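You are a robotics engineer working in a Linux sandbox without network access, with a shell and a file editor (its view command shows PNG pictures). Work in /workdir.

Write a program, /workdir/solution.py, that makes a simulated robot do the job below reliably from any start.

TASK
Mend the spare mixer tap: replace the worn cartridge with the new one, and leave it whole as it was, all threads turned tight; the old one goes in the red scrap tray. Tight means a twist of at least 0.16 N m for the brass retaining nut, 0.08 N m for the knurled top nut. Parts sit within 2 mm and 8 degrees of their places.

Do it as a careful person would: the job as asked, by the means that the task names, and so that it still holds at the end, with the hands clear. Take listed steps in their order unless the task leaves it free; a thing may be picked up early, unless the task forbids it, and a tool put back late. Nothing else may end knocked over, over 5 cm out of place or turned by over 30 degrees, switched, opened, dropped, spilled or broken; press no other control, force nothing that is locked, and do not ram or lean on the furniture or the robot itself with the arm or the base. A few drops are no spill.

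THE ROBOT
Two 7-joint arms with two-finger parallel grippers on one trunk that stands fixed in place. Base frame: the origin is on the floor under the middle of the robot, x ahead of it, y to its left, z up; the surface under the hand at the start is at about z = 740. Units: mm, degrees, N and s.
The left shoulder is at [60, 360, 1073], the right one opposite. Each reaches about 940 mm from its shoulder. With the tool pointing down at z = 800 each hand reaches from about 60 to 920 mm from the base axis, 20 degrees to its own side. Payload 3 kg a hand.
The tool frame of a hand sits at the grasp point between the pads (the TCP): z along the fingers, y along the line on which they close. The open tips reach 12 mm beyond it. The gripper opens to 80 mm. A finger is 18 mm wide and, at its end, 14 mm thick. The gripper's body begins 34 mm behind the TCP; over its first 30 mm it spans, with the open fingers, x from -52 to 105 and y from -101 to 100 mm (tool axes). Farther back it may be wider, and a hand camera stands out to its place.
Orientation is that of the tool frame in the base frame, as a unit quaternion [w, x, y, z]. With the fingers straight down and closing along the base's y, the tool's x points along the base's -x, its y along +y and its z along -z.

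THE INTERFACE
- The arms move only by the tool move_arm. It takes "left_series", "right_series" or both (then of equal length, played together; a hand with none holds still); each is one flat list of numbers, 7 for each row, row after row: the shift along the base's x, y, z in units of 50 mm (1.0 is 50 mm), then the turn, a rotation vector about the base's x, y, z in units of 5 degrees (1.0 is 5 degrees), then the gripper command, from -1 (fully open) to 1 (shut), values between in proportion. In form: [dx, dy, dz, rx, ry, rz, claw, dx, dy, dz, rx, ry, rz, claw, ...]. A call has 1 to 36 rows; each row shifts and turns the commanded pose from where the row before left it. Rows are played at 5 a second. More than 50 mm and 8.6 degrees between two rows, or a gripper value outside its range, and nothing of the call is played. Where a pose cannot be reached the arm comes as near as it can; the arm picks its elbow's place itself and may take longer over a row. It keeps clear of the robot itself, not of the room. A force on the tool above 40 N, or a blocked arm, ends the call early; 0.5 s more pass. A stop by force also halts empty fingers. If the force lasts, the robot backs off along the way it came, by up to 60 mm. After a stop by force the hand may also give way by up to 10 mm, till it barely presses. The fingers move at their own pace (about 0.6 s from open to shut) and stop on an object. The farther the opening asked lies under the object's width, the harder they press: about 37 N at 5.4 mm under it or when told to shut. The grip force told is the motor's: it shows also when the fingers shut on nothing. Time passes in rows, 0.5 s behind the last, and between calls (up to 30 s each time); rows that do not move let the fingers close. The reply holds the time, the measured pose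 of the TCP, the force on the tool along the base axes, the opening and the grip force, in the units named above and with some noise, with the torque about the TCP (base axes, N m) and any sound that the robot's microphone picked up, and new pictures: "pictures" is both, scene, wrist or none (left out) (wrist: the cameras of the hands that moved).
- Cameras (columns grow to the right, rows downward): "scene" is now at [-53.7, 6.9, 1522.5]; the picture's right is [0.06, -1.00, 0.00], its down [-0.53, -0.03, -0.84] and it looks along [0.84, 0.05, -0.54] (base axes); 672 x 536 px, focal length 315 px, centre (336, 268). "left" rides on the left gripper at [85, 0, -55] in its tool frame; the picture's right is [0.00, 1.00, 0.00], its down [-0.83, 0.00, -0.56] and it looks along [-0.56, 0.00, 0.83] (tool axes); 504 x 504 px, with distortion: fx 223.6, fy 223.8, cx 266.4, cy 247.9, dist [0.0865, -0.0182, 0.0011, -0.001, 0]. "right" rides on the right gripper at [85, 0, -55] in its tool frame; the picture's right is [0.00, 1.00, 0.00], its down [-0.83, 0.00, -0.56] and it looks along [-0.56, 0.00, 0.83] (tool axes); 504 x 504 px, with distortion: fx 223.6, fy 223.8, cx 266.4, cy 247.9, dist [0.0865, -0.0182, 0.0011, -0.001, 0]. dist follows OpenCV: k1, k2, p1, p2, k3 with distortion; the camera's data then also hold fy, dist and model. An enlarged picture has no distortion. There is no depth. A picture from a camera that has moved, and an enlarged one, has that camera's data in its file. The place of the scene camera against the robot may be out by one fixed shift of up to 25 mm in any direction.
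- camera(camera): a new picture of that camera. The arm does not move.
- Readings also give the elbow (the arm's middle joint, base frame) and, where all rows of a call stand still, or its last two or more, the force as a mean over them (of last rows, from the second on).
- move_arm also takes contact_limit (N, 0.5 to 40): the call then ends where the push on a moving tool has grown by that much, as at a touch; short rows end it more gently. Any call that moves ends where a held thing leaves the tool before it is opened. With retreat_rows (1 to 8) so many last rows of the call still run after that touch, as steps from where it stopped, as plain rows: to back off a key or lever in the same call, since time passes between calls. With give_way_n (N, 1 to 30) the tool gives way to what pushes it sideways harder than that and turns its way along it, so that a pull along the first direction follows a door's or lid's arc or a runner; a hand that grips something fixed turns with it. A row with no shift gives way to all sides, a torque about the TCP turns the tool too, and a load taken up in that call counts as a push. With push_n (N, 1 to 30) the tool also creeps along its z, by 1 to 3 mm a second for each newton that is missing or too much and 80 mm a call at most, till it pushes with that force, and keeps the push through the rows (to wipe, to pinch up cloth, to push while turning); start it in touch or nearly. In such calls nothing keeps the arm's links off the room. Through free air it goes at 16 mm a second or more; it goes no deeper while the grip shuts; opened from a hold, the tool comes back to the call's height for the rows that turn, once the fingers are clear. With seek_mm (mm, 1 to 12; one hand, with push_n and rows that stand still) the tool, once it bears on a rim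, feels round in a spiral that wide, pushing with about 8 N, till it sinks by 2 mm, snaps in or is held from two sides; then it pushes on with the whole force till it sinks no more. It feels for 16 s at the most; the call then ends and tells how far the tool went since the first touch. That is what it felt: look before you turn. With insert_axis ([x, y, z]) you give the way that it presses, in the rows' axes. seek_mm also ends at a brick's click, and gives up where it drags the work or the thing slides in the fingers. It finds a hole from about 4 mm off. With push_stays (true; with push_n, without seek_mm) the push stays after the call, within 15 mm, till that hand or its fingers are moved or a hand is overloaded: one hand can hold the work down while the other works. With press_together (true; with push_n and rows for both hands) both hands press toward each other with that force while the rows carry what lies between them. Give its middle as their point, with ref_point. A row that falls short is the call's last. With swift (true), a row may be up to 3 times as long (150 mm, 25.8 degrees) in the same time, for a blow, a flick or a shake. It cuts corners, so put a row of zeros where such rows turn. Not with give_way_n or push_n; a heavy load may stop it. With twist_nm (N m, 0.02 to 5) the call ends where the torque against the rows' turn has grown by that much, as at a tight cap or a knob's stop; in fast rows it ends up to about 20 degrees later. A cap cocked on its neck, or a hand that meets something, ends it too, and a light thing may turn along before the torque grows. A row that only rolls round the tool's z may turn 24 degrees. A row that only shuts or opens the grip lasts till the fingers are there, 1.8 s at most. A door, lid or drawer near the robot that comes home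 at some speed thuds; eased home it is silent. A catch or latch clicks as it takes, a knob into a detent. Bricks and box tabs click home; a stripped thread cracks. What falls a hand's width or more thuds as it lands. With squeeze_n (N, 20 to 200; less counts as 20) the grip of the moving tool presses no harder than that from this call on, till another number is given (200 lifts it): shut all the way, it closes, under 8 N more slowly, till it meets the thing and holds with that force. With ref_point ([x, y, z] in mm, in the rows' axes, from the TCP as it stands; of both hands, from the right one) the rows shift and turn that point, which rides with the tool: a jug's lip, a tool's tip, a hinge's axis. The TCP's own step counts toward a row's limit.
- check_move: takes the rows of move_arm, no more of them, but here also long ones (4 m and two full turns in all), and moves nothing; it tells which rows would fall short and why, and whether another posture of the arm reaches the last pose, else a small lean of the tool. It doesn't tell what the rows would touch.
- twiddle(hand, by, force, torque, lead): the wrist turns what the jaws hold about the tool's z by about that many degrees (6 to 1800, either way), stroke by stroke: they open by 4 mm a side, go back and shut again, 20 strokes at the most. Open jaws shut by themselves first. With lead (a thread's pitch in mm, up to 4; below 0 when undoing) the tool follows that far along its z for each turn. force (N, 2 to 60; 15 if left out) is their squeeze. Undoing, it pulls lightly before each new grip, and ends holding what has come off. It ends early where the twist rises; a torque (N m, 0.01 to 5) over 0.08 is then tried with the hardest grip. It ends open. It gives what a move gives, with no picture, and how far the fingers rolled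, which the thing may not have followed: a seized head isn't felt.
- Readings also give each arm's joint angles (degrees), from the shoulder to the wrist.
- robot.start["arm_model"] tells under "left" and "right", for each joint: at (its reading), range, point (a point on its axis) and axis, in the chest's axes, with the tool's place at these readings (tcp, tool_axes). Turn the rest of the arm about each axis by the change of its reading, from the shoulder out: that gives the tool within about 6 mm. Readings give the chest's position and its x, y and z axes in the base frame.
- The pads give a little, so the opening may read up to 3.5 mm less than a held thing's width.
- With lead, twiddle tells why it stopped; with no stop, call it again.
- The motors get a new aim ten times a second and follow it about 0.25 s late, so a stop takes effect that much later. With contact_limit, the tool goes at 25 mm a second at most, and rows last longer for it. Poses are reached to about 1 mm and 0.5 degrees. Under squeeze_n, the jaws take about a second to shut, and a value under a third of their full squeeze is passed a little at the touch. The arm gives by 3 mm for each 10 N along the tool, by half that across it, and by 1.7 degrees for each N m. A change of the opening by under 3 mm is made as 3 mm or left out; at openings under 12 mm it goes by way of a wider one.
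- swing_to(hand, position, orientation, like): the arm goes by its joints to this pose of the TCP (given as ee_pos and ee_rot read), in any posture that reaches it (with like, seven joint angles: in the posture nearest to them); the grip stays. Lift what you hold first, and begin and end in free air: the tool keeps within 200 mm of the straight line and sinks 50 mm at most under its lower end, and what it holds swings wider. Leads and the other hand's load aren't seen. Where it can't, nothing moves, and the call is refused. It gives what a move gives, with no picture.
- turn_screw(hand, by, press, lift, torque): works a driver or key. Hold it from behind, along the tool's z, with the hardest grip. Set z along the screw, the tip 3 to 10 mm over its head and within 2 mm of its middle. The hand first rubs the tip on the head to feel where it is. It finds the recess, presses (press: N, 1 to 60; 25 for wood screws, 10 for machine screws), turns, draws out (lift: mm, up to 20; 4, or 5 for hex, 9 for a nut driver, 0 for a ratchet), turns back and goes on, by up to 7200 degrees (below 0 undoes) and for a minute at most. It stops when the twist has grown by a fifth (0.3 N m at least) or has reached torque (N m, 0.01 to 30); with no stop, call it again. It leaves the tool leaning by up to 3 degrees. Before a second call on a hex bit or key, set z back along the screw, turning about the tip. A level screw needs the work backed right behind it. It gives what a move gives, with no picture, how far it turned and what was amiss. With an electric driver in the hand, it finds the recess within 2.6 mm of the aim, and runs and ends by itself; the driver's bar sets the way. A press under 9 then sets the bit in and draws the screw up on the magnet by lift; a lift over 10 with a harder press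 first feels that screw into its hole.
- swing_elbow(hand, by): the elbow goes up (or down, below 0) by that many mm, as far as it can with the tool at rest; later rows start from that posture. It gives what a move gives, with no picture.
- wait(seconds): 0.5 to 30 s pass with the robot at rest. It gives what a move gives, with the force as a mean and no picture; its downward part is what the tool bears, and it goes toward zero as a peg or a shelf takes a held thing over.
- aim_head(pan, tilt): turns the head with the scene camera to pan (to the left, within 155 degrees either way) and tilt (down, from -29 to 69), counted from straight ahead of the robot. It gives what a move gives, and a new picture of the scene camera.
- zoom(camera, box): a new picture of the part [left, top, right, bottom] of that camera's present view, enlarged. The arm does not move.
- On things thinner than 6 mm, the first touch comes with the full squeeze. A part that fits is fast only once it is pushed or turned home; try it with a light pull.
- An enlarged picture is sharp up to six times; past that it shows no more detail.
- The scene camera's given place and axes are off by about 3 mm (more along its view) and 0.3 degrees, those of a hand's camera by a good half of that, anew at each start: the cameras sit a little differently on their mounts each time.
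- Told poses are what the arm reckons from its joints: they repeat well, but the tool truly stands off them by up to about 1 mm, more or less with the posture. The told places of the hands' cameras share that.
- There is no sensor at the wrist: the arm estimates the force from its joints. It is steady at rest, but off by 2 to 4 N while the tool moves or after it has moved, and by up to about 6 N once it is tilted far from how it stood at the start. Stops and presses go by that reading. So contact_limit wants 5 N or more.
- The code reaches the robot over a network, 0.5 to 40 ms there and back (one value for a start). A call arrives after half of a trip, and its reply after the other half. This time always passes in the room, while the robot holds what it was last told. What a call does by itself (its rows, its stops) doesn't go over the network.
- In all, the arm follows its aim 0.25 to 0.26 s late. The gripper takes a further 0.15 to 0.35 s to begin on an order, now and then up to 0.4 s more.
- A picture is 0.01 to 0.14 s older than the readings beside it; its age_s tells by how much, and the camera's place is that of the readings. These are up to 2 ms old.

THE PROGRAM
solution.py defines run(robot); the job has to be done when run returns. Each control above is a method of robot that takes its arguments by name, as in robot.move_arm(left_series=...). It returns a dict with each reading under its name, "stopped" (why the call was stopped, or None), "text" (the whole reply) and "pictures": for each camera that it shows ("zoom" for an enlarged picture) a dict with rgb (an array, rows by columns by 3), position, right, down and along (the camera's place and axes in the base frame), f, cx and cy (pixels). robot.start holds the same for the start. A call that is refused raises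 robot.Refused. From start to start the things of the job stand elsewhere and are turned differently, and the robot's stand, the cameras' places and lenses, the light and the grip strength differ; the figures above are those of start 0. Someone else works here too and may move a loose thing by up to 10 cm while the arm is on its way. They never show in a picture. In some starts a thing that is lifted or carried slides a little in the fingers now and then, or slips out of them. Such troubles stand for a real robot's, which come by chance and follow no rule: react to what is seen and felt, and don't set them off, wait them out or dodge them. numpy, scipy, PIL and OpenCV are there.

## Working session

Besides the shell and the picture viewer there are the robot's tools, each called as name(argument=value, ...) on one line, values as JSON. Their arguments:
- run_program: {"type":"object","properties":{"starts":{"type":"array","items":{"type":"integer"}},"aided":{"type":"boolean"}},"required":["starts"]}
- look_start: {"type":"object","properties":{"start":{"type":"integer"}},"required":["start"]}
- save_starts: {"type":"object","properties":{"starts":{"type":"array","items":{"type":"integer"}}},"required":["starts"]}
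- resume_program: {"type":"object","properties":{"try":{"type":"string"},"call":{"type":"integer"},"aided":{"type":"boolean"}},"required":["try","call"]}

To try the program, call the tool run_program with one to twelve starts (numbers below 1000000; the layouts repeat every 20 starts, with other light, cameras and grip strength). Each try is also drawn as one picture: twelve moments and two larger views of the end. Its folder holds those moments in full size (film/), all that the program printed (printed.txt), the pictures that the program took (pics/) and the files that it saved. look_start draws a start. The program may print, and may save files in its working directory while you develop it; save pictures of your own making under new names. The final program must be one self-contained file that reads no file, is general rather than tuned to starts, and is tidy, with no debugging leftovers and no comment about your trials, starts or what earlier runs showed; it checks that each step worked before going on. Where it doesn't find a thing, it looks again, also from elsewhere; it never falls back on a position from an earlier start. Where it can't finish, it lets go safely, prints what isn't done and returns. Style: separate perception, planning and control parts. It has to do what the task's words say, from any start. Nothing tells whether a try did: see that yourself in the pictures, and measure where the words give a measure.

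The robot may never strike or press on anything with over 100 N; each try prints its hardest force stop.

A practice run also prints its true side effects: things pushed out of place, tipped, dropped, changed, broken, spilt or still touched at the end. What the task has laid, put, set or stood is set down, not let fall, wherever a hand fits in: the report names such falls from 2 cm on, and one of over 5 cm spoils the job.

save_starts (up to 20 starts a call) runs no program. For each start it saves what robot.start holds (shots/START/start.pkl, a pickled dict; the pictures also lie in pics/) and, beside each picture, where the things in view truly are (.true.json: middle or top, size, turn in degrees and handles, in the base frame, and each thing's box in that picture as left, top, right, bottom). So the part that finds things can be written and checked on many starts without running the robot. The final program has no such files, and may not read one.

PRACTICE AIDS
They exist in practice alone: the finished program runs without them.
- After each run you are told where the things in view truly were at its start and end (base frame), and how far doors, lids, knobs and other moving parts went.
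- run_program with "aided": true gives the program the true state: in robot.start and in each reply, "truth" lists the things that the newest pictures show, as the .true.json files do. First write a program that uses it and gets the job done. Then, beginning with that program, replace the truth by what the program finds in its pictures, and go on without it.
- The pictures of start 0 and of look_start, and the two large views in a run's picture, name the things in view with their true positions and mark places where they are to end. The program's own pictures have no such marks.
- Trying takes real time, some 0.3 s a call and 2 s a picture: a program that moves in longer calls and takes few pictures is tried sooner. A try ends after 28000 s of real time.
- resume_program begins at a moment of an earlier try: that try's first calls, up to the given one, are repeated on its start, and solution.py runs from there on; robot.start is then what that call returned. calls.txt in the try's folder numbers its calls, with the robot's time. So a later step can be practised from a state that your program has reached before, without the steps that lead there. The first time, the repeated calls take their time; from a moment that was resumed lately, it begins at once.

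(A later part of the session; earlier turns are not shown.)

```bash
cd /workdir && ls && wc -l src/*.py dev/*.py && cat src/10_head.py src/20_shape.py src/30_parts.py
```

```text
__pycache__
build.sh
dev
last.sh
lg.sh
mont.py
pics
runs
shots
solution.py
src
start0
tmp
    93 src/10_head.py
   135 src/20_shape.py
   134 src/30_parts.py
    98 src/40_view.py
    92 src/50_fit.py
   217 src/55_eye.py
   248 src/60_plan.py
   179 src/70_arm.py
   283 src/80_job.py
     9 dev/a1.py
    16 dev/core.py
    15 dev/data.py
     8 dev/ed.py
    78 dev/lib0.py
    22 dev/m1.py
    31 dev/m2.py
    29 dev/m3.py
     6 dev/m4.py
    20 dev/m5.py
    42 dev/m6.py
    13 dev/m7.py
    21 dev/m8.py
    82 dev/mock.py
    11 dev/n1.py
     3 dev/n2.py
     9 dev/n3.py
    32 dev/pads.py
    10 dev/sets.py
     8 dev/setup1.py
    18 dev/stats.py
    10 dev/t1.py
    20 dev/tape.py
    42 dev/tune.py
    20 dev/u1.py
    10 dev/u2.py
     4 dev/u3.py
    17 dev/u4.py
    76 dev/wrap.py
     3 dev/x.py
  2164 total
"""Replace the cartridge of the spare mixer tap.

Perception fits three-dimensional edge models of the parts to the hand cameras' pictures.
Planning picks arms, grips, resting places and paths. Control moves the arms and feels for
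contact. The job at the end of the file strings these together and checks every step.
Lengths are in mm, angles in degrees, forces in N and torques in N m.
"""
import itertools
from dataclasses import dataclass, field

import cv2
import numpy as np
from scipy.spatial.transform import Rotation

X, Y, Z = np.eye(3)


class Trouble(Exception):
    """A step did not work out."""


class Lost(Trouble):
    """A part is gone from the place where it should be."""

    def __init__(self, part, place, how):
        super().__init__(f"the {part.name} {how}")
        self.part, self.place = part, place


# ======================================================================== geometry

def turn(axis, degrees):
    return Rotation.from_rotvec(np.asarray(axis, float) * degrees, degrees=True).as_matrix()


def rotvec(matrix):
    return Rotation.from_matrix(matrix).as_rotvec(degrees=True)


def norm(vector):
    return float(np.linalg.norm(vector))


def unit(vectors):
    vectors = np.asarray(vectors, float)
    return vectors / np.maximum(np.linalg.norm(vectors, axis=-1, keepdims=True), 1e-9)


def wrap(angle, period=360.0):
    return (angle + period / 2) % period - period / 2


def angle_between(a, b):
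    return float(np.degrees(np.arccos(np.clip(unit(a) @ unit(b), -1, 1))))


class Pose:
    """A place p and an orientation R. Poses compose with @ and map points when called."""

    def __init__(self, p=(0, 0, 0), R=np.eye(3)):
        self.p, self.R = np.array(p, float), np.array(R, float)

    def __call__(self, points):
        return np.asarray(points, float) @ self.R.T + self.p

    def __matmul__(self, other):
        return Pose(self(other.p), self.R @ other.R)

    def inverse(self):
        return Pose(-self.p @ self.R, self.R.T)

    def shifted(self, by):
        return Pose(self.p + by, self.R)

    def at_height(self, z):
        return Pose([self.p[0], self.p[1], z], self.R)

    @property
    def yaw(self):
        return float(np.degrees(np.arctan2(-self.R[0, 1], self.R[1, 1])))

    @property
    def tilt(self):
        return angle_between(self.R[:, 2], Z)


def upright(p, yaw=0.0):
    return Pose(p, turn(Z, yaw))


def fingers_down(p, yaw=0.0, pitch=0.0):
    """A tool pose; a positive pitch swings the fingers away from the camera's side."""
    return Pose(p, turn(Z, yaw) @ turn(Y, 180 - pitch))


# ======================================================================== perception: shapes

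SKIN = 0.12          # solids are thinned by this much, so that they do not hide their own edges


def clip_rays(points, rays, normals, offsets):
    """The stretch of each ray, between 0 and 1, that lies behind all of the planes."""
    rate = rays @ normals.T + 1e-12
    crossing = (np.subtract(offsets, SKIN) - points @ normals.T) / rate
    return np.where(rate < 0, crossing, 0).max(1, initial=0), np.where(rate > 0, crossing, 1).min(1, initial=1)


class Shape:
    """The edges of a thing in its own frame, and the solids that can hide them."""

    def __init__(self, spacing=1.5):
        self.spacing = spacing
        self.points, self.tangents = np.zeros((0, 3)), np.zeros((0, 3))
        self.horizons, self.solids = [], []

    def _add(self, points, tangents):
        self.points = np.vstack([self.points, points])
        self.tangents = np.vstack([self.tangents, tangents])
        return self

    def _segment(self, a, b):
        a, b = np.array(a, float), np.array(b, float)
        count = max(1, round(norm(b - a) / self.spacing))
        return a + (b - a) * (np.arange(count)[:, None] + 0.5) / count, np.tile(unit(b - a), (count, 1))

    def line(self, *corners):
        for a, b in zip(corners, corners[1:]):
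            self._add(*self._segment(a, b))
        return self

    def loop(self, *corners):
        return self.line(*corners, corners[0])

    def rings(self, *radii_and_heights, from_below=False):
        for radius, z in radii_and_heights:
            a = np.linspace(0, 2 * np.pi, max(16, round(2 * np.pi * radius / self.spacing)), endpoint=False)
            ring = np.c_[radius * np.cos(a), radius * np.sin(a), 0 * a + z], np.c_[-np.sin(a), np.cos(a), 0 * a]
            if from_below:
                self.horizons.append(lambda eye, ring=ring: [ring] if eye[2] < 0 else [])
            else:
                self._add(*ring)
        return self

    def lathe(self, *profile, bore=0.0):
        """A solid of revolution, from (radius, height) pairs in rising order."""
        radii, heights = np.array(profile, float).T

        def cuts(points, rays):
            enter, leave = clip_rays(points, rays, np.array([-Z, Z]), [-heights[0], heights[-1]])
            level = np.maximum((rays[:, :2] ** 2).sum(1), 1e-9)
            nearest = -(points[:, :2] * rays[:, :2]).sum(1) / level
            half = np.sqrt(np.maximum(0, nearest ** 2 + ((radii.max() - SKIN) ** 2 - (points[:, :2] ** 2).sum(1)) / level))
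            enter, leave = np.maximum(enter, nearest - half), np.minimum(leave, nearest + half)
            on_the_way = points + rays * np.linspace(enter, leave, 7)[..., None]
            r = np.hypot(on_the_way[..., 0], on_the_way[..., 1])
            inside = (r < np.interp(on_the_way[..., 2], heights, radii) - 0.9 * SKIN) & (r >= (bore and bore + SKIN))
            return (enter < leave) & inside.any(0)
        self.solids.append(cuts)
        return self

    def cylinder(self, radius, low, high, bore=0.0):
        def horizon(eye):
            spread = np.arccos(min(1.0, radius / max(norm(eye[:2]), 1e-6)))
            for a in np.arctan2(eye[1], eye[0]) + np.array([spread, -spread]) if spread else ():
                yield self._segment(*[(radius * np.cos(a), radius * np.sin(a), z) for z in (low, high)])
        self.horizons.append(horizon)
        return self.lathe((radius, low), (radius, high), bore=bore)

    def shoulder(self, radius, top, rounding, bore=0.0):
        """The rounded upper end of a cylinder."""
        centres = Shape(self.spacing).rings((radius - rounding, top - rounding))
        outward = unit(centres.points * [1, 1, 0])

        def horizon(eye):
            out, up = ((eye - centres.points) * outward).sum(1), eye[2] - centres.points[:, 2]
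            for sign in (1, -1):
                slope = np.arctan2(up, out) + sign * np.arccos(np.minimum(1, rounding / np.hypot(out, up)))
                points = centres.points + rounding * (outward * np.cos(slope)[:, None] + np.outer(np.sin(slope), Z))
                on_it = (slope > 0) & (slope < np.pi / 2)
                yield points[on_it], centres.tangents[on_it]
        self.horizons.append(horizon)
        return self.lathe(*[(radius - rounding * (1 - np.cos(a)), top - rounding * (1 - np.sin(a)))
                            for a in np.linspace(0, np.pi / 2, 7)], bore=bore)

    def prism(self, corners, low, high, bore=0.0, edges=True):
        """A convex upright prism; the corners run anticlockwise."""
        corners = np.array(corners, float)
        outward = np.cross(np.c_[unit(np.roll(corners, -1, 0) - corners), np.zeros(len(corners))], Z)
        normals, offsets = np.vstack([outward, -Z, Z]), np.r_[(outward[:, :2] * corners).sum(1), -low, high]

        def cuts(points, rays):
            enter, leave = clip_rays(points, rays, normals, offsets)
            ends = points + rays * np.array([enter, leave])[..., None]
            return (enter < leave) & (np.hypot(ends[..., 0], ends[..., 1]) >= (bore and bore + SKIN)).any(0)
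        self.solids.append(cuts)
        if edges:
            for z in (low, high):
                self.loop(*[(x, y, z) for x, y in corners])
            for x, y in corners:
                self.line((x, y, low), (x, y, high))
        return self

    def box(self, xs, ys, zs, edges=True):
        return self.prism([(xs[0], ys[0]), (xs[1], ys[0]), (xs[1], ys[1]), (xs[0], ys[1])], *zs, edges=edges)

    def join(self, other, pose=Pose(), edges=True):
        back = pose.inverse()
        self.solids += [lambda points, rays, cuts=cuts: cuts(back(points), rays @ pose.R) for cuts in other.solids]
        if edges:
            self._add(pose(other.points), other.tangents @ pose.R.T)
            self.horizons += [lambda eye, horizon=horizon: [(pose(p), t @ pose.R.T) for p, t in horizon(back(eye))]
                              for horizon in other.horizons]
        return self

    def hides(self, points, eye):
        """Which of the points have one of the solids between them and the eye."""
        hidden = np.zeros(len(points), bool)
        for cuts in self.solids:
            hidden[~hidden] = cuts(points[~hidden], eye - points[~hidden])
        return hidden

    def seen_from(self, eye, stride=1):
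        """Points and tangents of the edges and outlines that the thing does not hide itself."""
        pieces = [(self.points, self.tangents)] + [piece for horizon in self.horizons for piece in horizon(eye)]
        points, tangents = (np.vstack(column) for column in zip(*pieces))
        chosen = np.arange(0, len(points), stride)
        chosen = chosen[~self.hides(points[chosen], eye)]
        return points[chosen], tangents[chosen]


def pads_shape(opening):
    """The sharp edges of the grooved finger pads, in the tool's frame."""
    shape, half, back, thickness = Shape(0.5), 8.83, -5.1, 9.43
    for side in (1, -1):
        def at(x, inset, z):
            return x, side * (opening / 2 + inset), z
        shape.line(*[at(x, inset, back) for x, inset in
                     ((half, 8.4), (half, 0), (2.15, 0), (0, 1.5), (-2.15, 0), (-half, 0), (-half, 8.4))])
        shape.line(at(-half, 0, back), at(-half, 0, 1.7)).line(at(half, thickness, back), at(half, thickness, 7.4))
        shape.line(at(6.83, 0.5, 11.43), at(6.83, 8.4, 11.65))
    return shape


def finger_boxes(opening):
    return [((-9.3, 9.3), sorted(side * (opening / 2 + y) for y in ys), zs) for side in (1, -1)
            for ys, zs in (((0, 14.5), (-5.5, FINGER_TIPS)), ((9, 27), (-17, -5)), ((14, 42), (-34, -17)))]


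def gripper_shape(opening):
    shape = Shape()
    for box in (((-52, 10), (-101, 101), (-90, -33)), *finger_boxes(opening)):
        shape.box(*box, edges=False)
    return shape


def cartridge_shape():
    shape = Shape(1.0).cylinder(17.5, 3.5, 36).cylinder(13, 36, 50.2).cylinder(2.45, 68.6, 80.5)
    shape.rings((17.5, 3.5), (17.5, 36), (13, 36), (13, 50.2), (1.5, 82)).box((-4.4, 4.4), (-4.4, 4.4), (51, 68.6))
    for side in (1, -1):
        shape.line((-2.5, side * 10.5, 2.5), (-1.4, side * 10.5, 0), (1.4, side * 10.5, 0), (2.5, side * 10.5, 2.5))
        for x in (0.7, -0.7):
            shape.line((x, side * 13, 36), (x, side * 17.5, 36), (x, side * 17.5, 6))
    return shape


def brass_nut_shape():
    corners = [turn(Z, a)[:2, 0] * 19 / np.cos(np.pi / 6) for a in range(0, 360, 60)]
    shape = Shape(1.0).prism(corners, 6, 17, bore=13.45).lathe((19.3, 0), (20, 1), (20, 6), bore=13.45)
    return shape.rings((13.45, 17), (13.45, 0.7)).rings((19.3, 0), (14.3, 0), from_below=True)


def dome_shape():
    shape = Shape(1.0).cylinder(24.5, 0, 10.75, bore=23.15).shoulder(24.5, 15.5, 4.75, bore=22.5)
    shape.lathe((22.5, 14.5), (19.7, 15.5), bore=16).lathe((19.7, 15.4), (12.6, 18), bore=12.45)
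    return shape.rings((12.45, 18), (24.5, 0)).rings((23.15, 0), (22.5, 12.4), from_below=True)


def lever_shape():
    handle = Shape().box((-84, -19), (-9.5, 9.5), (-6, 0), edges=False)
    for z in (0, -6):
        handle.line((-20, -9.5, z), (-84, -9.5, z), (-84, 9.5, z), (-20, 9.5, z))
    hub = Shape(1.0).cylinder(21, 0.5, 12.4).lathe((21, 12.4), (19.5, 14))
    hub.loop((4.8, 4.8, 0), (-4.8, 4.8, 0), (-4.8, -4.8, 0), (4.8, -4.8, 0))
    return hub.rings((21, 0.5), (21, 12.4), (19.5, 14), (3, 14)).join(handle, Pose(10 * Z, turn(Y, 7.2)))


def top_nut_shape():
    shape = Shape(0.8).cylinder(11.75, 0, 12.2).lathe((11.75, 12.2), (9.57, 14))
    return shape.rings((3.7, 0), (11.75, 0), (11.75, 12.2), (9.57, 14))


def tap_neck_shape():
    shape = Shape(1.0).cylinder(24, 100, 128, bore=20.9).lathe((24, 24), (24, 119), bore=17.8)
    return shape.rings((24, 128), (20.9, 128))


def tap_stand_shape():
    spout = Shape(2.0).cylinder(12, 26, 108).rings((12, 108))
    shape = Shape(2.0).box(*np.outer(PLATE, (-1, 1)), (0, PLATE_TOP)).cylinder(24, PLATE_TOP, 100)
    return shape.join(spout, Pose(56.4 * Z, turn(Y, 15.8 - 90)))


def tray_shape():
    def outline(rounding, z):
        return np.array([[x * 70.4, y * 54, z] + rounding * turn(Z, 90 * quarter + a)[:, 0]
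                         for quarter, (x, y) in enumerate(((1, 1), (-1, 1), (-1, -1), (1, -1))) for a in (0, 45, 90)])
    foot = outline(8.2, 0)
    return Shape(3.0).loop(*outline(9.6, 24.1)).loop(*foot).prism(foot[:, :2], 0, 24, edges=False)


@dataclass(eq=False)
class Part:
    """A part of the tap. Its frame lies at its foot, on its axis; when fitted it is turned like the tap's."""
    name: str
    shape: Shape
    height: float
    seat: float             # its foot over the tap's foot, when fitted
    waist: float            # the middle of the band that the fingers hold, over its foot
    grip: float             # the TCP over its foot, in the working grip
    width: float            # the jaws' reading on it
    period: float = 0.0     # the turn after which it looks the same; 0 if it is round
    flats: float = 5.0      # the turn between two ways of gripping it
    push: float = 8.0       # the force that it is put on with
    stroke: float = 5.0     # how far before its seat, or its thread, it may begin to resist
    pitch: float = 0.0
    turns: int = 0

    @property
    def middle(self):
        return self.height / 2 * Z

    @property
    def radius(self):
        return max(self.width, self.height) / 2

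    @property
    def centroid(self):
        return self.shape.points.mean(0)

    @property
    def length(self):
        return np.ptp(self.shape.points, axis=0).max()


FULL_OPENING, FINGER_TIPS = 80.0, 12.0
PLATE, PLATE_TOP, TAP_RIM, LEAFLET = (84, 79), 23.5, 128.0, 125.0
TRAY_FLOOR, TRAY_RIM, HOLDER_FLOOR = 4.0, 25.0, 5.0
WORN, NEW = (Part(f"{age} cartridge", cartridge_shape(), height=82, seat=86.5, waist=49, grip=55.5, width=24.8,
                  period=180, push=30, stroke=30) for age in ("worn", "new"))
BRASS_NUT = Part("brass nut", brass_nut_shape(), height=17, seat=123, waist=11, grip=19.5, width=37.5,
                 period=60, flats=30, pitch=1.5, turns=3)
DOME = Part("dome cover", dome_shape(), height=18, seat=128.5, waist=5.5, grip=13.5, width=48.0, push=30, stroke=8)
LEVER = Part("lever", lever_shape(), height=14, seat=147, waist=6.5, grip=13.8, width=41.5, period=360, flats=180, push=14)
TOP_NUT = Part("top nut", top_nut_shape(), height=14, seat=161, waist=6.5, grip=14.0, width=22.6, pitch=0.8, turns=4)
TRAY_SHAPE = tray_shape()


def tap_shape(fitted, with_stand):
    shape = tap_neck_shape().join(tap_stand_shape(), edges=with_stand)
    for part in fitted:
        shape.join(part.shape, fitted[part])
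    return shape
```

```bash
cd /workdir && cat src/40_view.py src/50_fit.py
```

```text
# ======================================================================== perception: pictures

def sample(image, uv):
    """Bilinear values of an image at an array of (column, row) places; zero outside it."""
    flat = uv.reshape(-1, 2).astype(np.float32)
    count = len(flat)
    grid = np.vstack([flat, np.zeros((-count % 1024, 2), np.float32)]).reshape(-1, 1024, 2)
    values = cv2.remap(image, grid, None, cv2.INTER_LINEAR)
    return values.reshape(-1, *image.shape[2:])[:count].reshape(uv.shape[:-1] + image.shape[2:])


class View:
    """An enlarged picture with its camera's pose and what of the robot stands before it."""

    def __init__(self, picture, camera, blocker):
        self.f, self.centre = picture["f"], np.array([picture["cx"], picture["cy"]]) - 0.5
        self.rgb, self.camera, self.blocker = np.asarray(picture["rgb"], np.uint8), camera, blocker
        self.middle = np.array(self.rgb.shape[1::-1]) / 2
        self._tensor, self._fields = None, {}

    def project(self, points):
        local = (points - self.camera.p) @ self.camera.R
        return self.f * local[..., :2] / np.maximum(local[..., 2:], 1e-3) + self.centre

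    def on_level(self, uv, z):
        """Where the sight line through a pixel meets the level z."""
        ray = self.camera.R @ np.r_[(np.asarray(uv) - self.centre) / self.f, 1]
        return self.camera.p + ray * (z - self.camera.p[2]) / ray[2]

    def shows(self, points):
        uv = self.project(points)
        return ((uv > 3) & (uv < 2 * self.middle - 4)).all(-1)

    def pixels_per_mm(self, point):
        return self.f / max((point - self.camera.p) @ self.camera.R[:, 2], 20.0)

    def normals(self, points, tangents):
        along = unit(self.project(points + 0.2 * tangents) - self.project(points))
        return np.c_[-along[:, 1], along[:, 0]]

    @property
    def tensor(self):
        """Colour contrast per pixel: its strength, and the cosine and sine of twice its direction."""
        if self._tensor is None:
            image = cv2.GaussianBlur(np.log(self.rgb.astype(np.float32) + 40), (0, 0), 1.1)
            gx, gy = (cv2.Scharr(image, cv2.CV_32F, *order) / 32 for order in ((1, 0), (0, 1)))
            cos, sin = (gx * gx - gy * gy).mean(2), (2 * gx * gy).mean(2)
            power = np.hypot(cos, sin) + 1e-12
            self._tensor = np.dstack([np.sqrt(power), cos / power, sin / power]).astype(np.float32)
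            self._tensor[..., 0] /= max(0.012, 5 * float(np.percentile(self._tensor[..., 0], 40)))
        return self._tensor

    def erase(self, shape, pose):
        """Disregard the edges that a known thing accounts for."""
        points, tangents = self.outline(shape, pose)
        for ends in zip(*(self.project(pose(points + side * tangents)).round().astype(int).tolist() for side in (1.5, -1.5))):
            cv2.line(self.tensor, *ends, (0, 0, 0), 6)

    def field(self, blur):
        """Thinned edges, smeared over `blur` pixels, as vectors of twice their direction."""
        if blur not in self._fields:
            strength = np.ascontiguousarray(self.tensor[..., 0])
            angle = np.arctan2(self.tensor[..., 2], self.tensor[..., 1]) / 2
            step = np.dstack([np.cos(angle), np.sin(angle)])
            uv = np.dstack(np.meshgrid(np.arange(strength.shape[1]), np.arange(strength.shape[0])))
            ridge = (strength >= sample(strength, uv + step)) & (strength > sample(strength, uv - step))
            edges = self.tensor[..., 1:] * (ridge * edge_weight(strength))[..., None]
            smear = cv2.GaussianBlur(edges, (0, 0), blur) * blur * 2.5
            self._fields[blur] = (smear / np.maximum(1, np.linalg.norm(smear, axis=2))[..., None]).astype(np.float32)
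        return self._fields[blur]

    def outline(self, shape, pose, stride=1):
        """The edges of a shape at this pose that the picture should show."""
        points, tangents = shape.seen_from(pose.inverse()(self.camera.p), stride)
        shown = self.shows(pose(points)) & ~self.blocker.hides(pose(points), self.camera.p)
        return points[shown], tangents[shown]

    def nearest_edges(self, uv, normals, window):
        """Distance along each normal to the nearest like-directed edge, and how clear that is."""
        offsets = np.arange(-window - 1, window + 1.01, 1.0)
        found = sample(self.tensor, uv[:, None] + normals[:, None] * offsets[:, None])
        before, here, after = found[:, :-2, 0], found[:, 1:-1, 0], found[:, 2:, 0]
        aligned = (found[:, 1:-1, 1:] * doubled(normals)[:, None]).sum(-1) > 0.75
        weight = ((here >= before) & (here > after) & aligned) * edge_weight(here)
        place = offsets[1:-1] + np.clip(0.5 * (after - before) / np.maximum(2 * here - before - after, 1e-6), -1, 1)
        best = (weight * np.exp(-(place / window) ** 2)).argmax(1)
        rows = np.arange(len(uv))
        return place[rows, best], weight[rows, best]


def edge_weight(strength):
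    return np.clip((strength - 0.35) / 0.65, 0, 1)


def doubled(normals):
    return np.c_[normals[:, 0] ** 2 - normals[:, 1] ** 2, 2 * normals[:, 0] * normals[:, 1]]


# ======================================================================== perception: fitting

SHIFT_X, SHIFT_Y, SHIFT_Z, TURN_X, TURN_Y, TURN_Z = np.eye(6)
SHIFTS, ANYHOW = [SHIFT_X, SHIFT_Y, SHIFT_Z], np.eye(6)
SURE, LIKELY, FAINT = 0.62, 0.45, 0.33


@dataclass
class Fit:
    """A pose, how many edge points the pictures should show there, and the share of them that they do show."""
    pose: Pose
    score: float
    count: int = 0

    @property
    def evidence(self):
        return (self.score - 0.25) * self.count


def best(*fits):
    return max(fits, key=lambda fit: fit.evidence)


def moved(pose, twist):
    return Pose(pose.p + twist[:3], turn(twist[3:], 1) @ pose.R)


def edge_offsets(view, pose, outline, window):
    """For each edge point: its offset from the picture's edge, that edge's clarity, and how the pose moves it."""
    points = pose(outline[0])
    uv, normals = view.project(points), view.normals(points, outline[1] @ pose.R.T)
    offsets, weights = view.nearest_edges(uv, normals, window)
    slope = np.stack([((view.project(points + 0.1 * axis) - uv) * normals).sum(1) / 0.1 for axis in (X, Y, Z)], 1)
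    return offsets, weights, np.c_[slope, np.radians(np.cross(points - pose.p, slope))]


def refine(views, shape, pose, freedoms, slack=1.5):
    """Pull the shape's edges onto those of the pictures, starting up to `slack` mm off."""
    freedoms = np.array(freedoms, float).reshape(-1, 6)
    for stage, share in enumerate((1.0, 1.0, 0.7, 0.5, 0.35, 0.25, 0.0, 0.0)):
        if stage % 4 == 0:
            outlines = [(view, view.outline(shape, pose)) for view in views]
            outlines = [(view, outline) for view, outline in outlines if len(outline[0]) > 12]
        if not outlines:
            return Fit(pose, 0.0)
        normal, right, agreement = 0.5 * np.eye(len(freedoms)), np.zeros(len(freedoms)), []
        for view, outline in outlines:
            scale = view.pixels_per_mm(pose(outline[0].mean(0)))
            window = round(max(3, max(share * slack, 0.4) * scale))
            offsets, weights, slope = edge_offsets(view, pose, outline, window)
            agreement.append(weights * (np.abs(offsets) < max(1.2, 0.3 * scale)))
            weights = weights / (1 + (2.5 * offsets / window) ** 2)
            slope = slope @ freedoms.T
            normal += slope.T @ (slope * weights[:, None])
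            right += slope.T @ (offsets * weights)
        pose = moved(pose, np.linalg.solve(normal, right) @ freedoms)
    agreement = np.concatenate(agreement)
    return Fit(pose, float(agreement.mean()), len(agreement))


def steps(span, step):
    count = int(np.ceil(span / step))
    return np.linspace(-span, span, 2 * count + 1)


def rough_scores(view, shape, pose, shifts, step):
    """How well the outline, shifted by each of `shifts`, lies on the picture's smeared edges."""
    points, tangents = view.outline(shape, pose, int(np.clip(len(shape.points) // 160, 2, 6)))
    if len(points) < 12:
        return np.zeros(len(shifts))
    points, tangents = pose(points), tangents @ pose.R.T
    edges = view.field(max(1.0, round(0.6 * step * view.pixels_per_mm(points.mean(0)))))
    local = view.camera.inverse()(points).astype(np.float32) + (shifts @ view.camera.R).astype(np.float32)[:, None]
    found = sample(edges, local[..., :2] * (np.float32(view.f) / local[..., 2:]) + view.centre.astype(np.float32))
    return found.reshape(len(shifts), -1) @ doubled(view.normals(points, tangents)).ravel() / (len(points) + 30)


def search(views, shape, guesses, spans, freedoms, step=1.5, keep=3):
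    """The best fit within `spans` (three vectors, or fewer) of any of the guessed poses."""
    grids = [np.outer(steps(norm(span), step), unit(span)) for span in spans]
    shifts = np.array([sum(shift) for shift in itertools.product(*grids)])
    found = []
    for guess in guesses:
        scores = sum(rough_scores(view, shape, guess, shifts, step) for view in views)
        for _ in range(keep):
            top = scores.argmax()
            found.append(Fit(guess.shifted(shifts[top]), scores[top]))
            scores[np.linalg.norm(shifts - shifts[top], axis=1) < 1.8 * step] = -1
    found.sort(key=lambda fit: -fit.score)
    return best(*(refine(views, shape, fit.pose, freedoms, step) for fit in found[:keep]))
```

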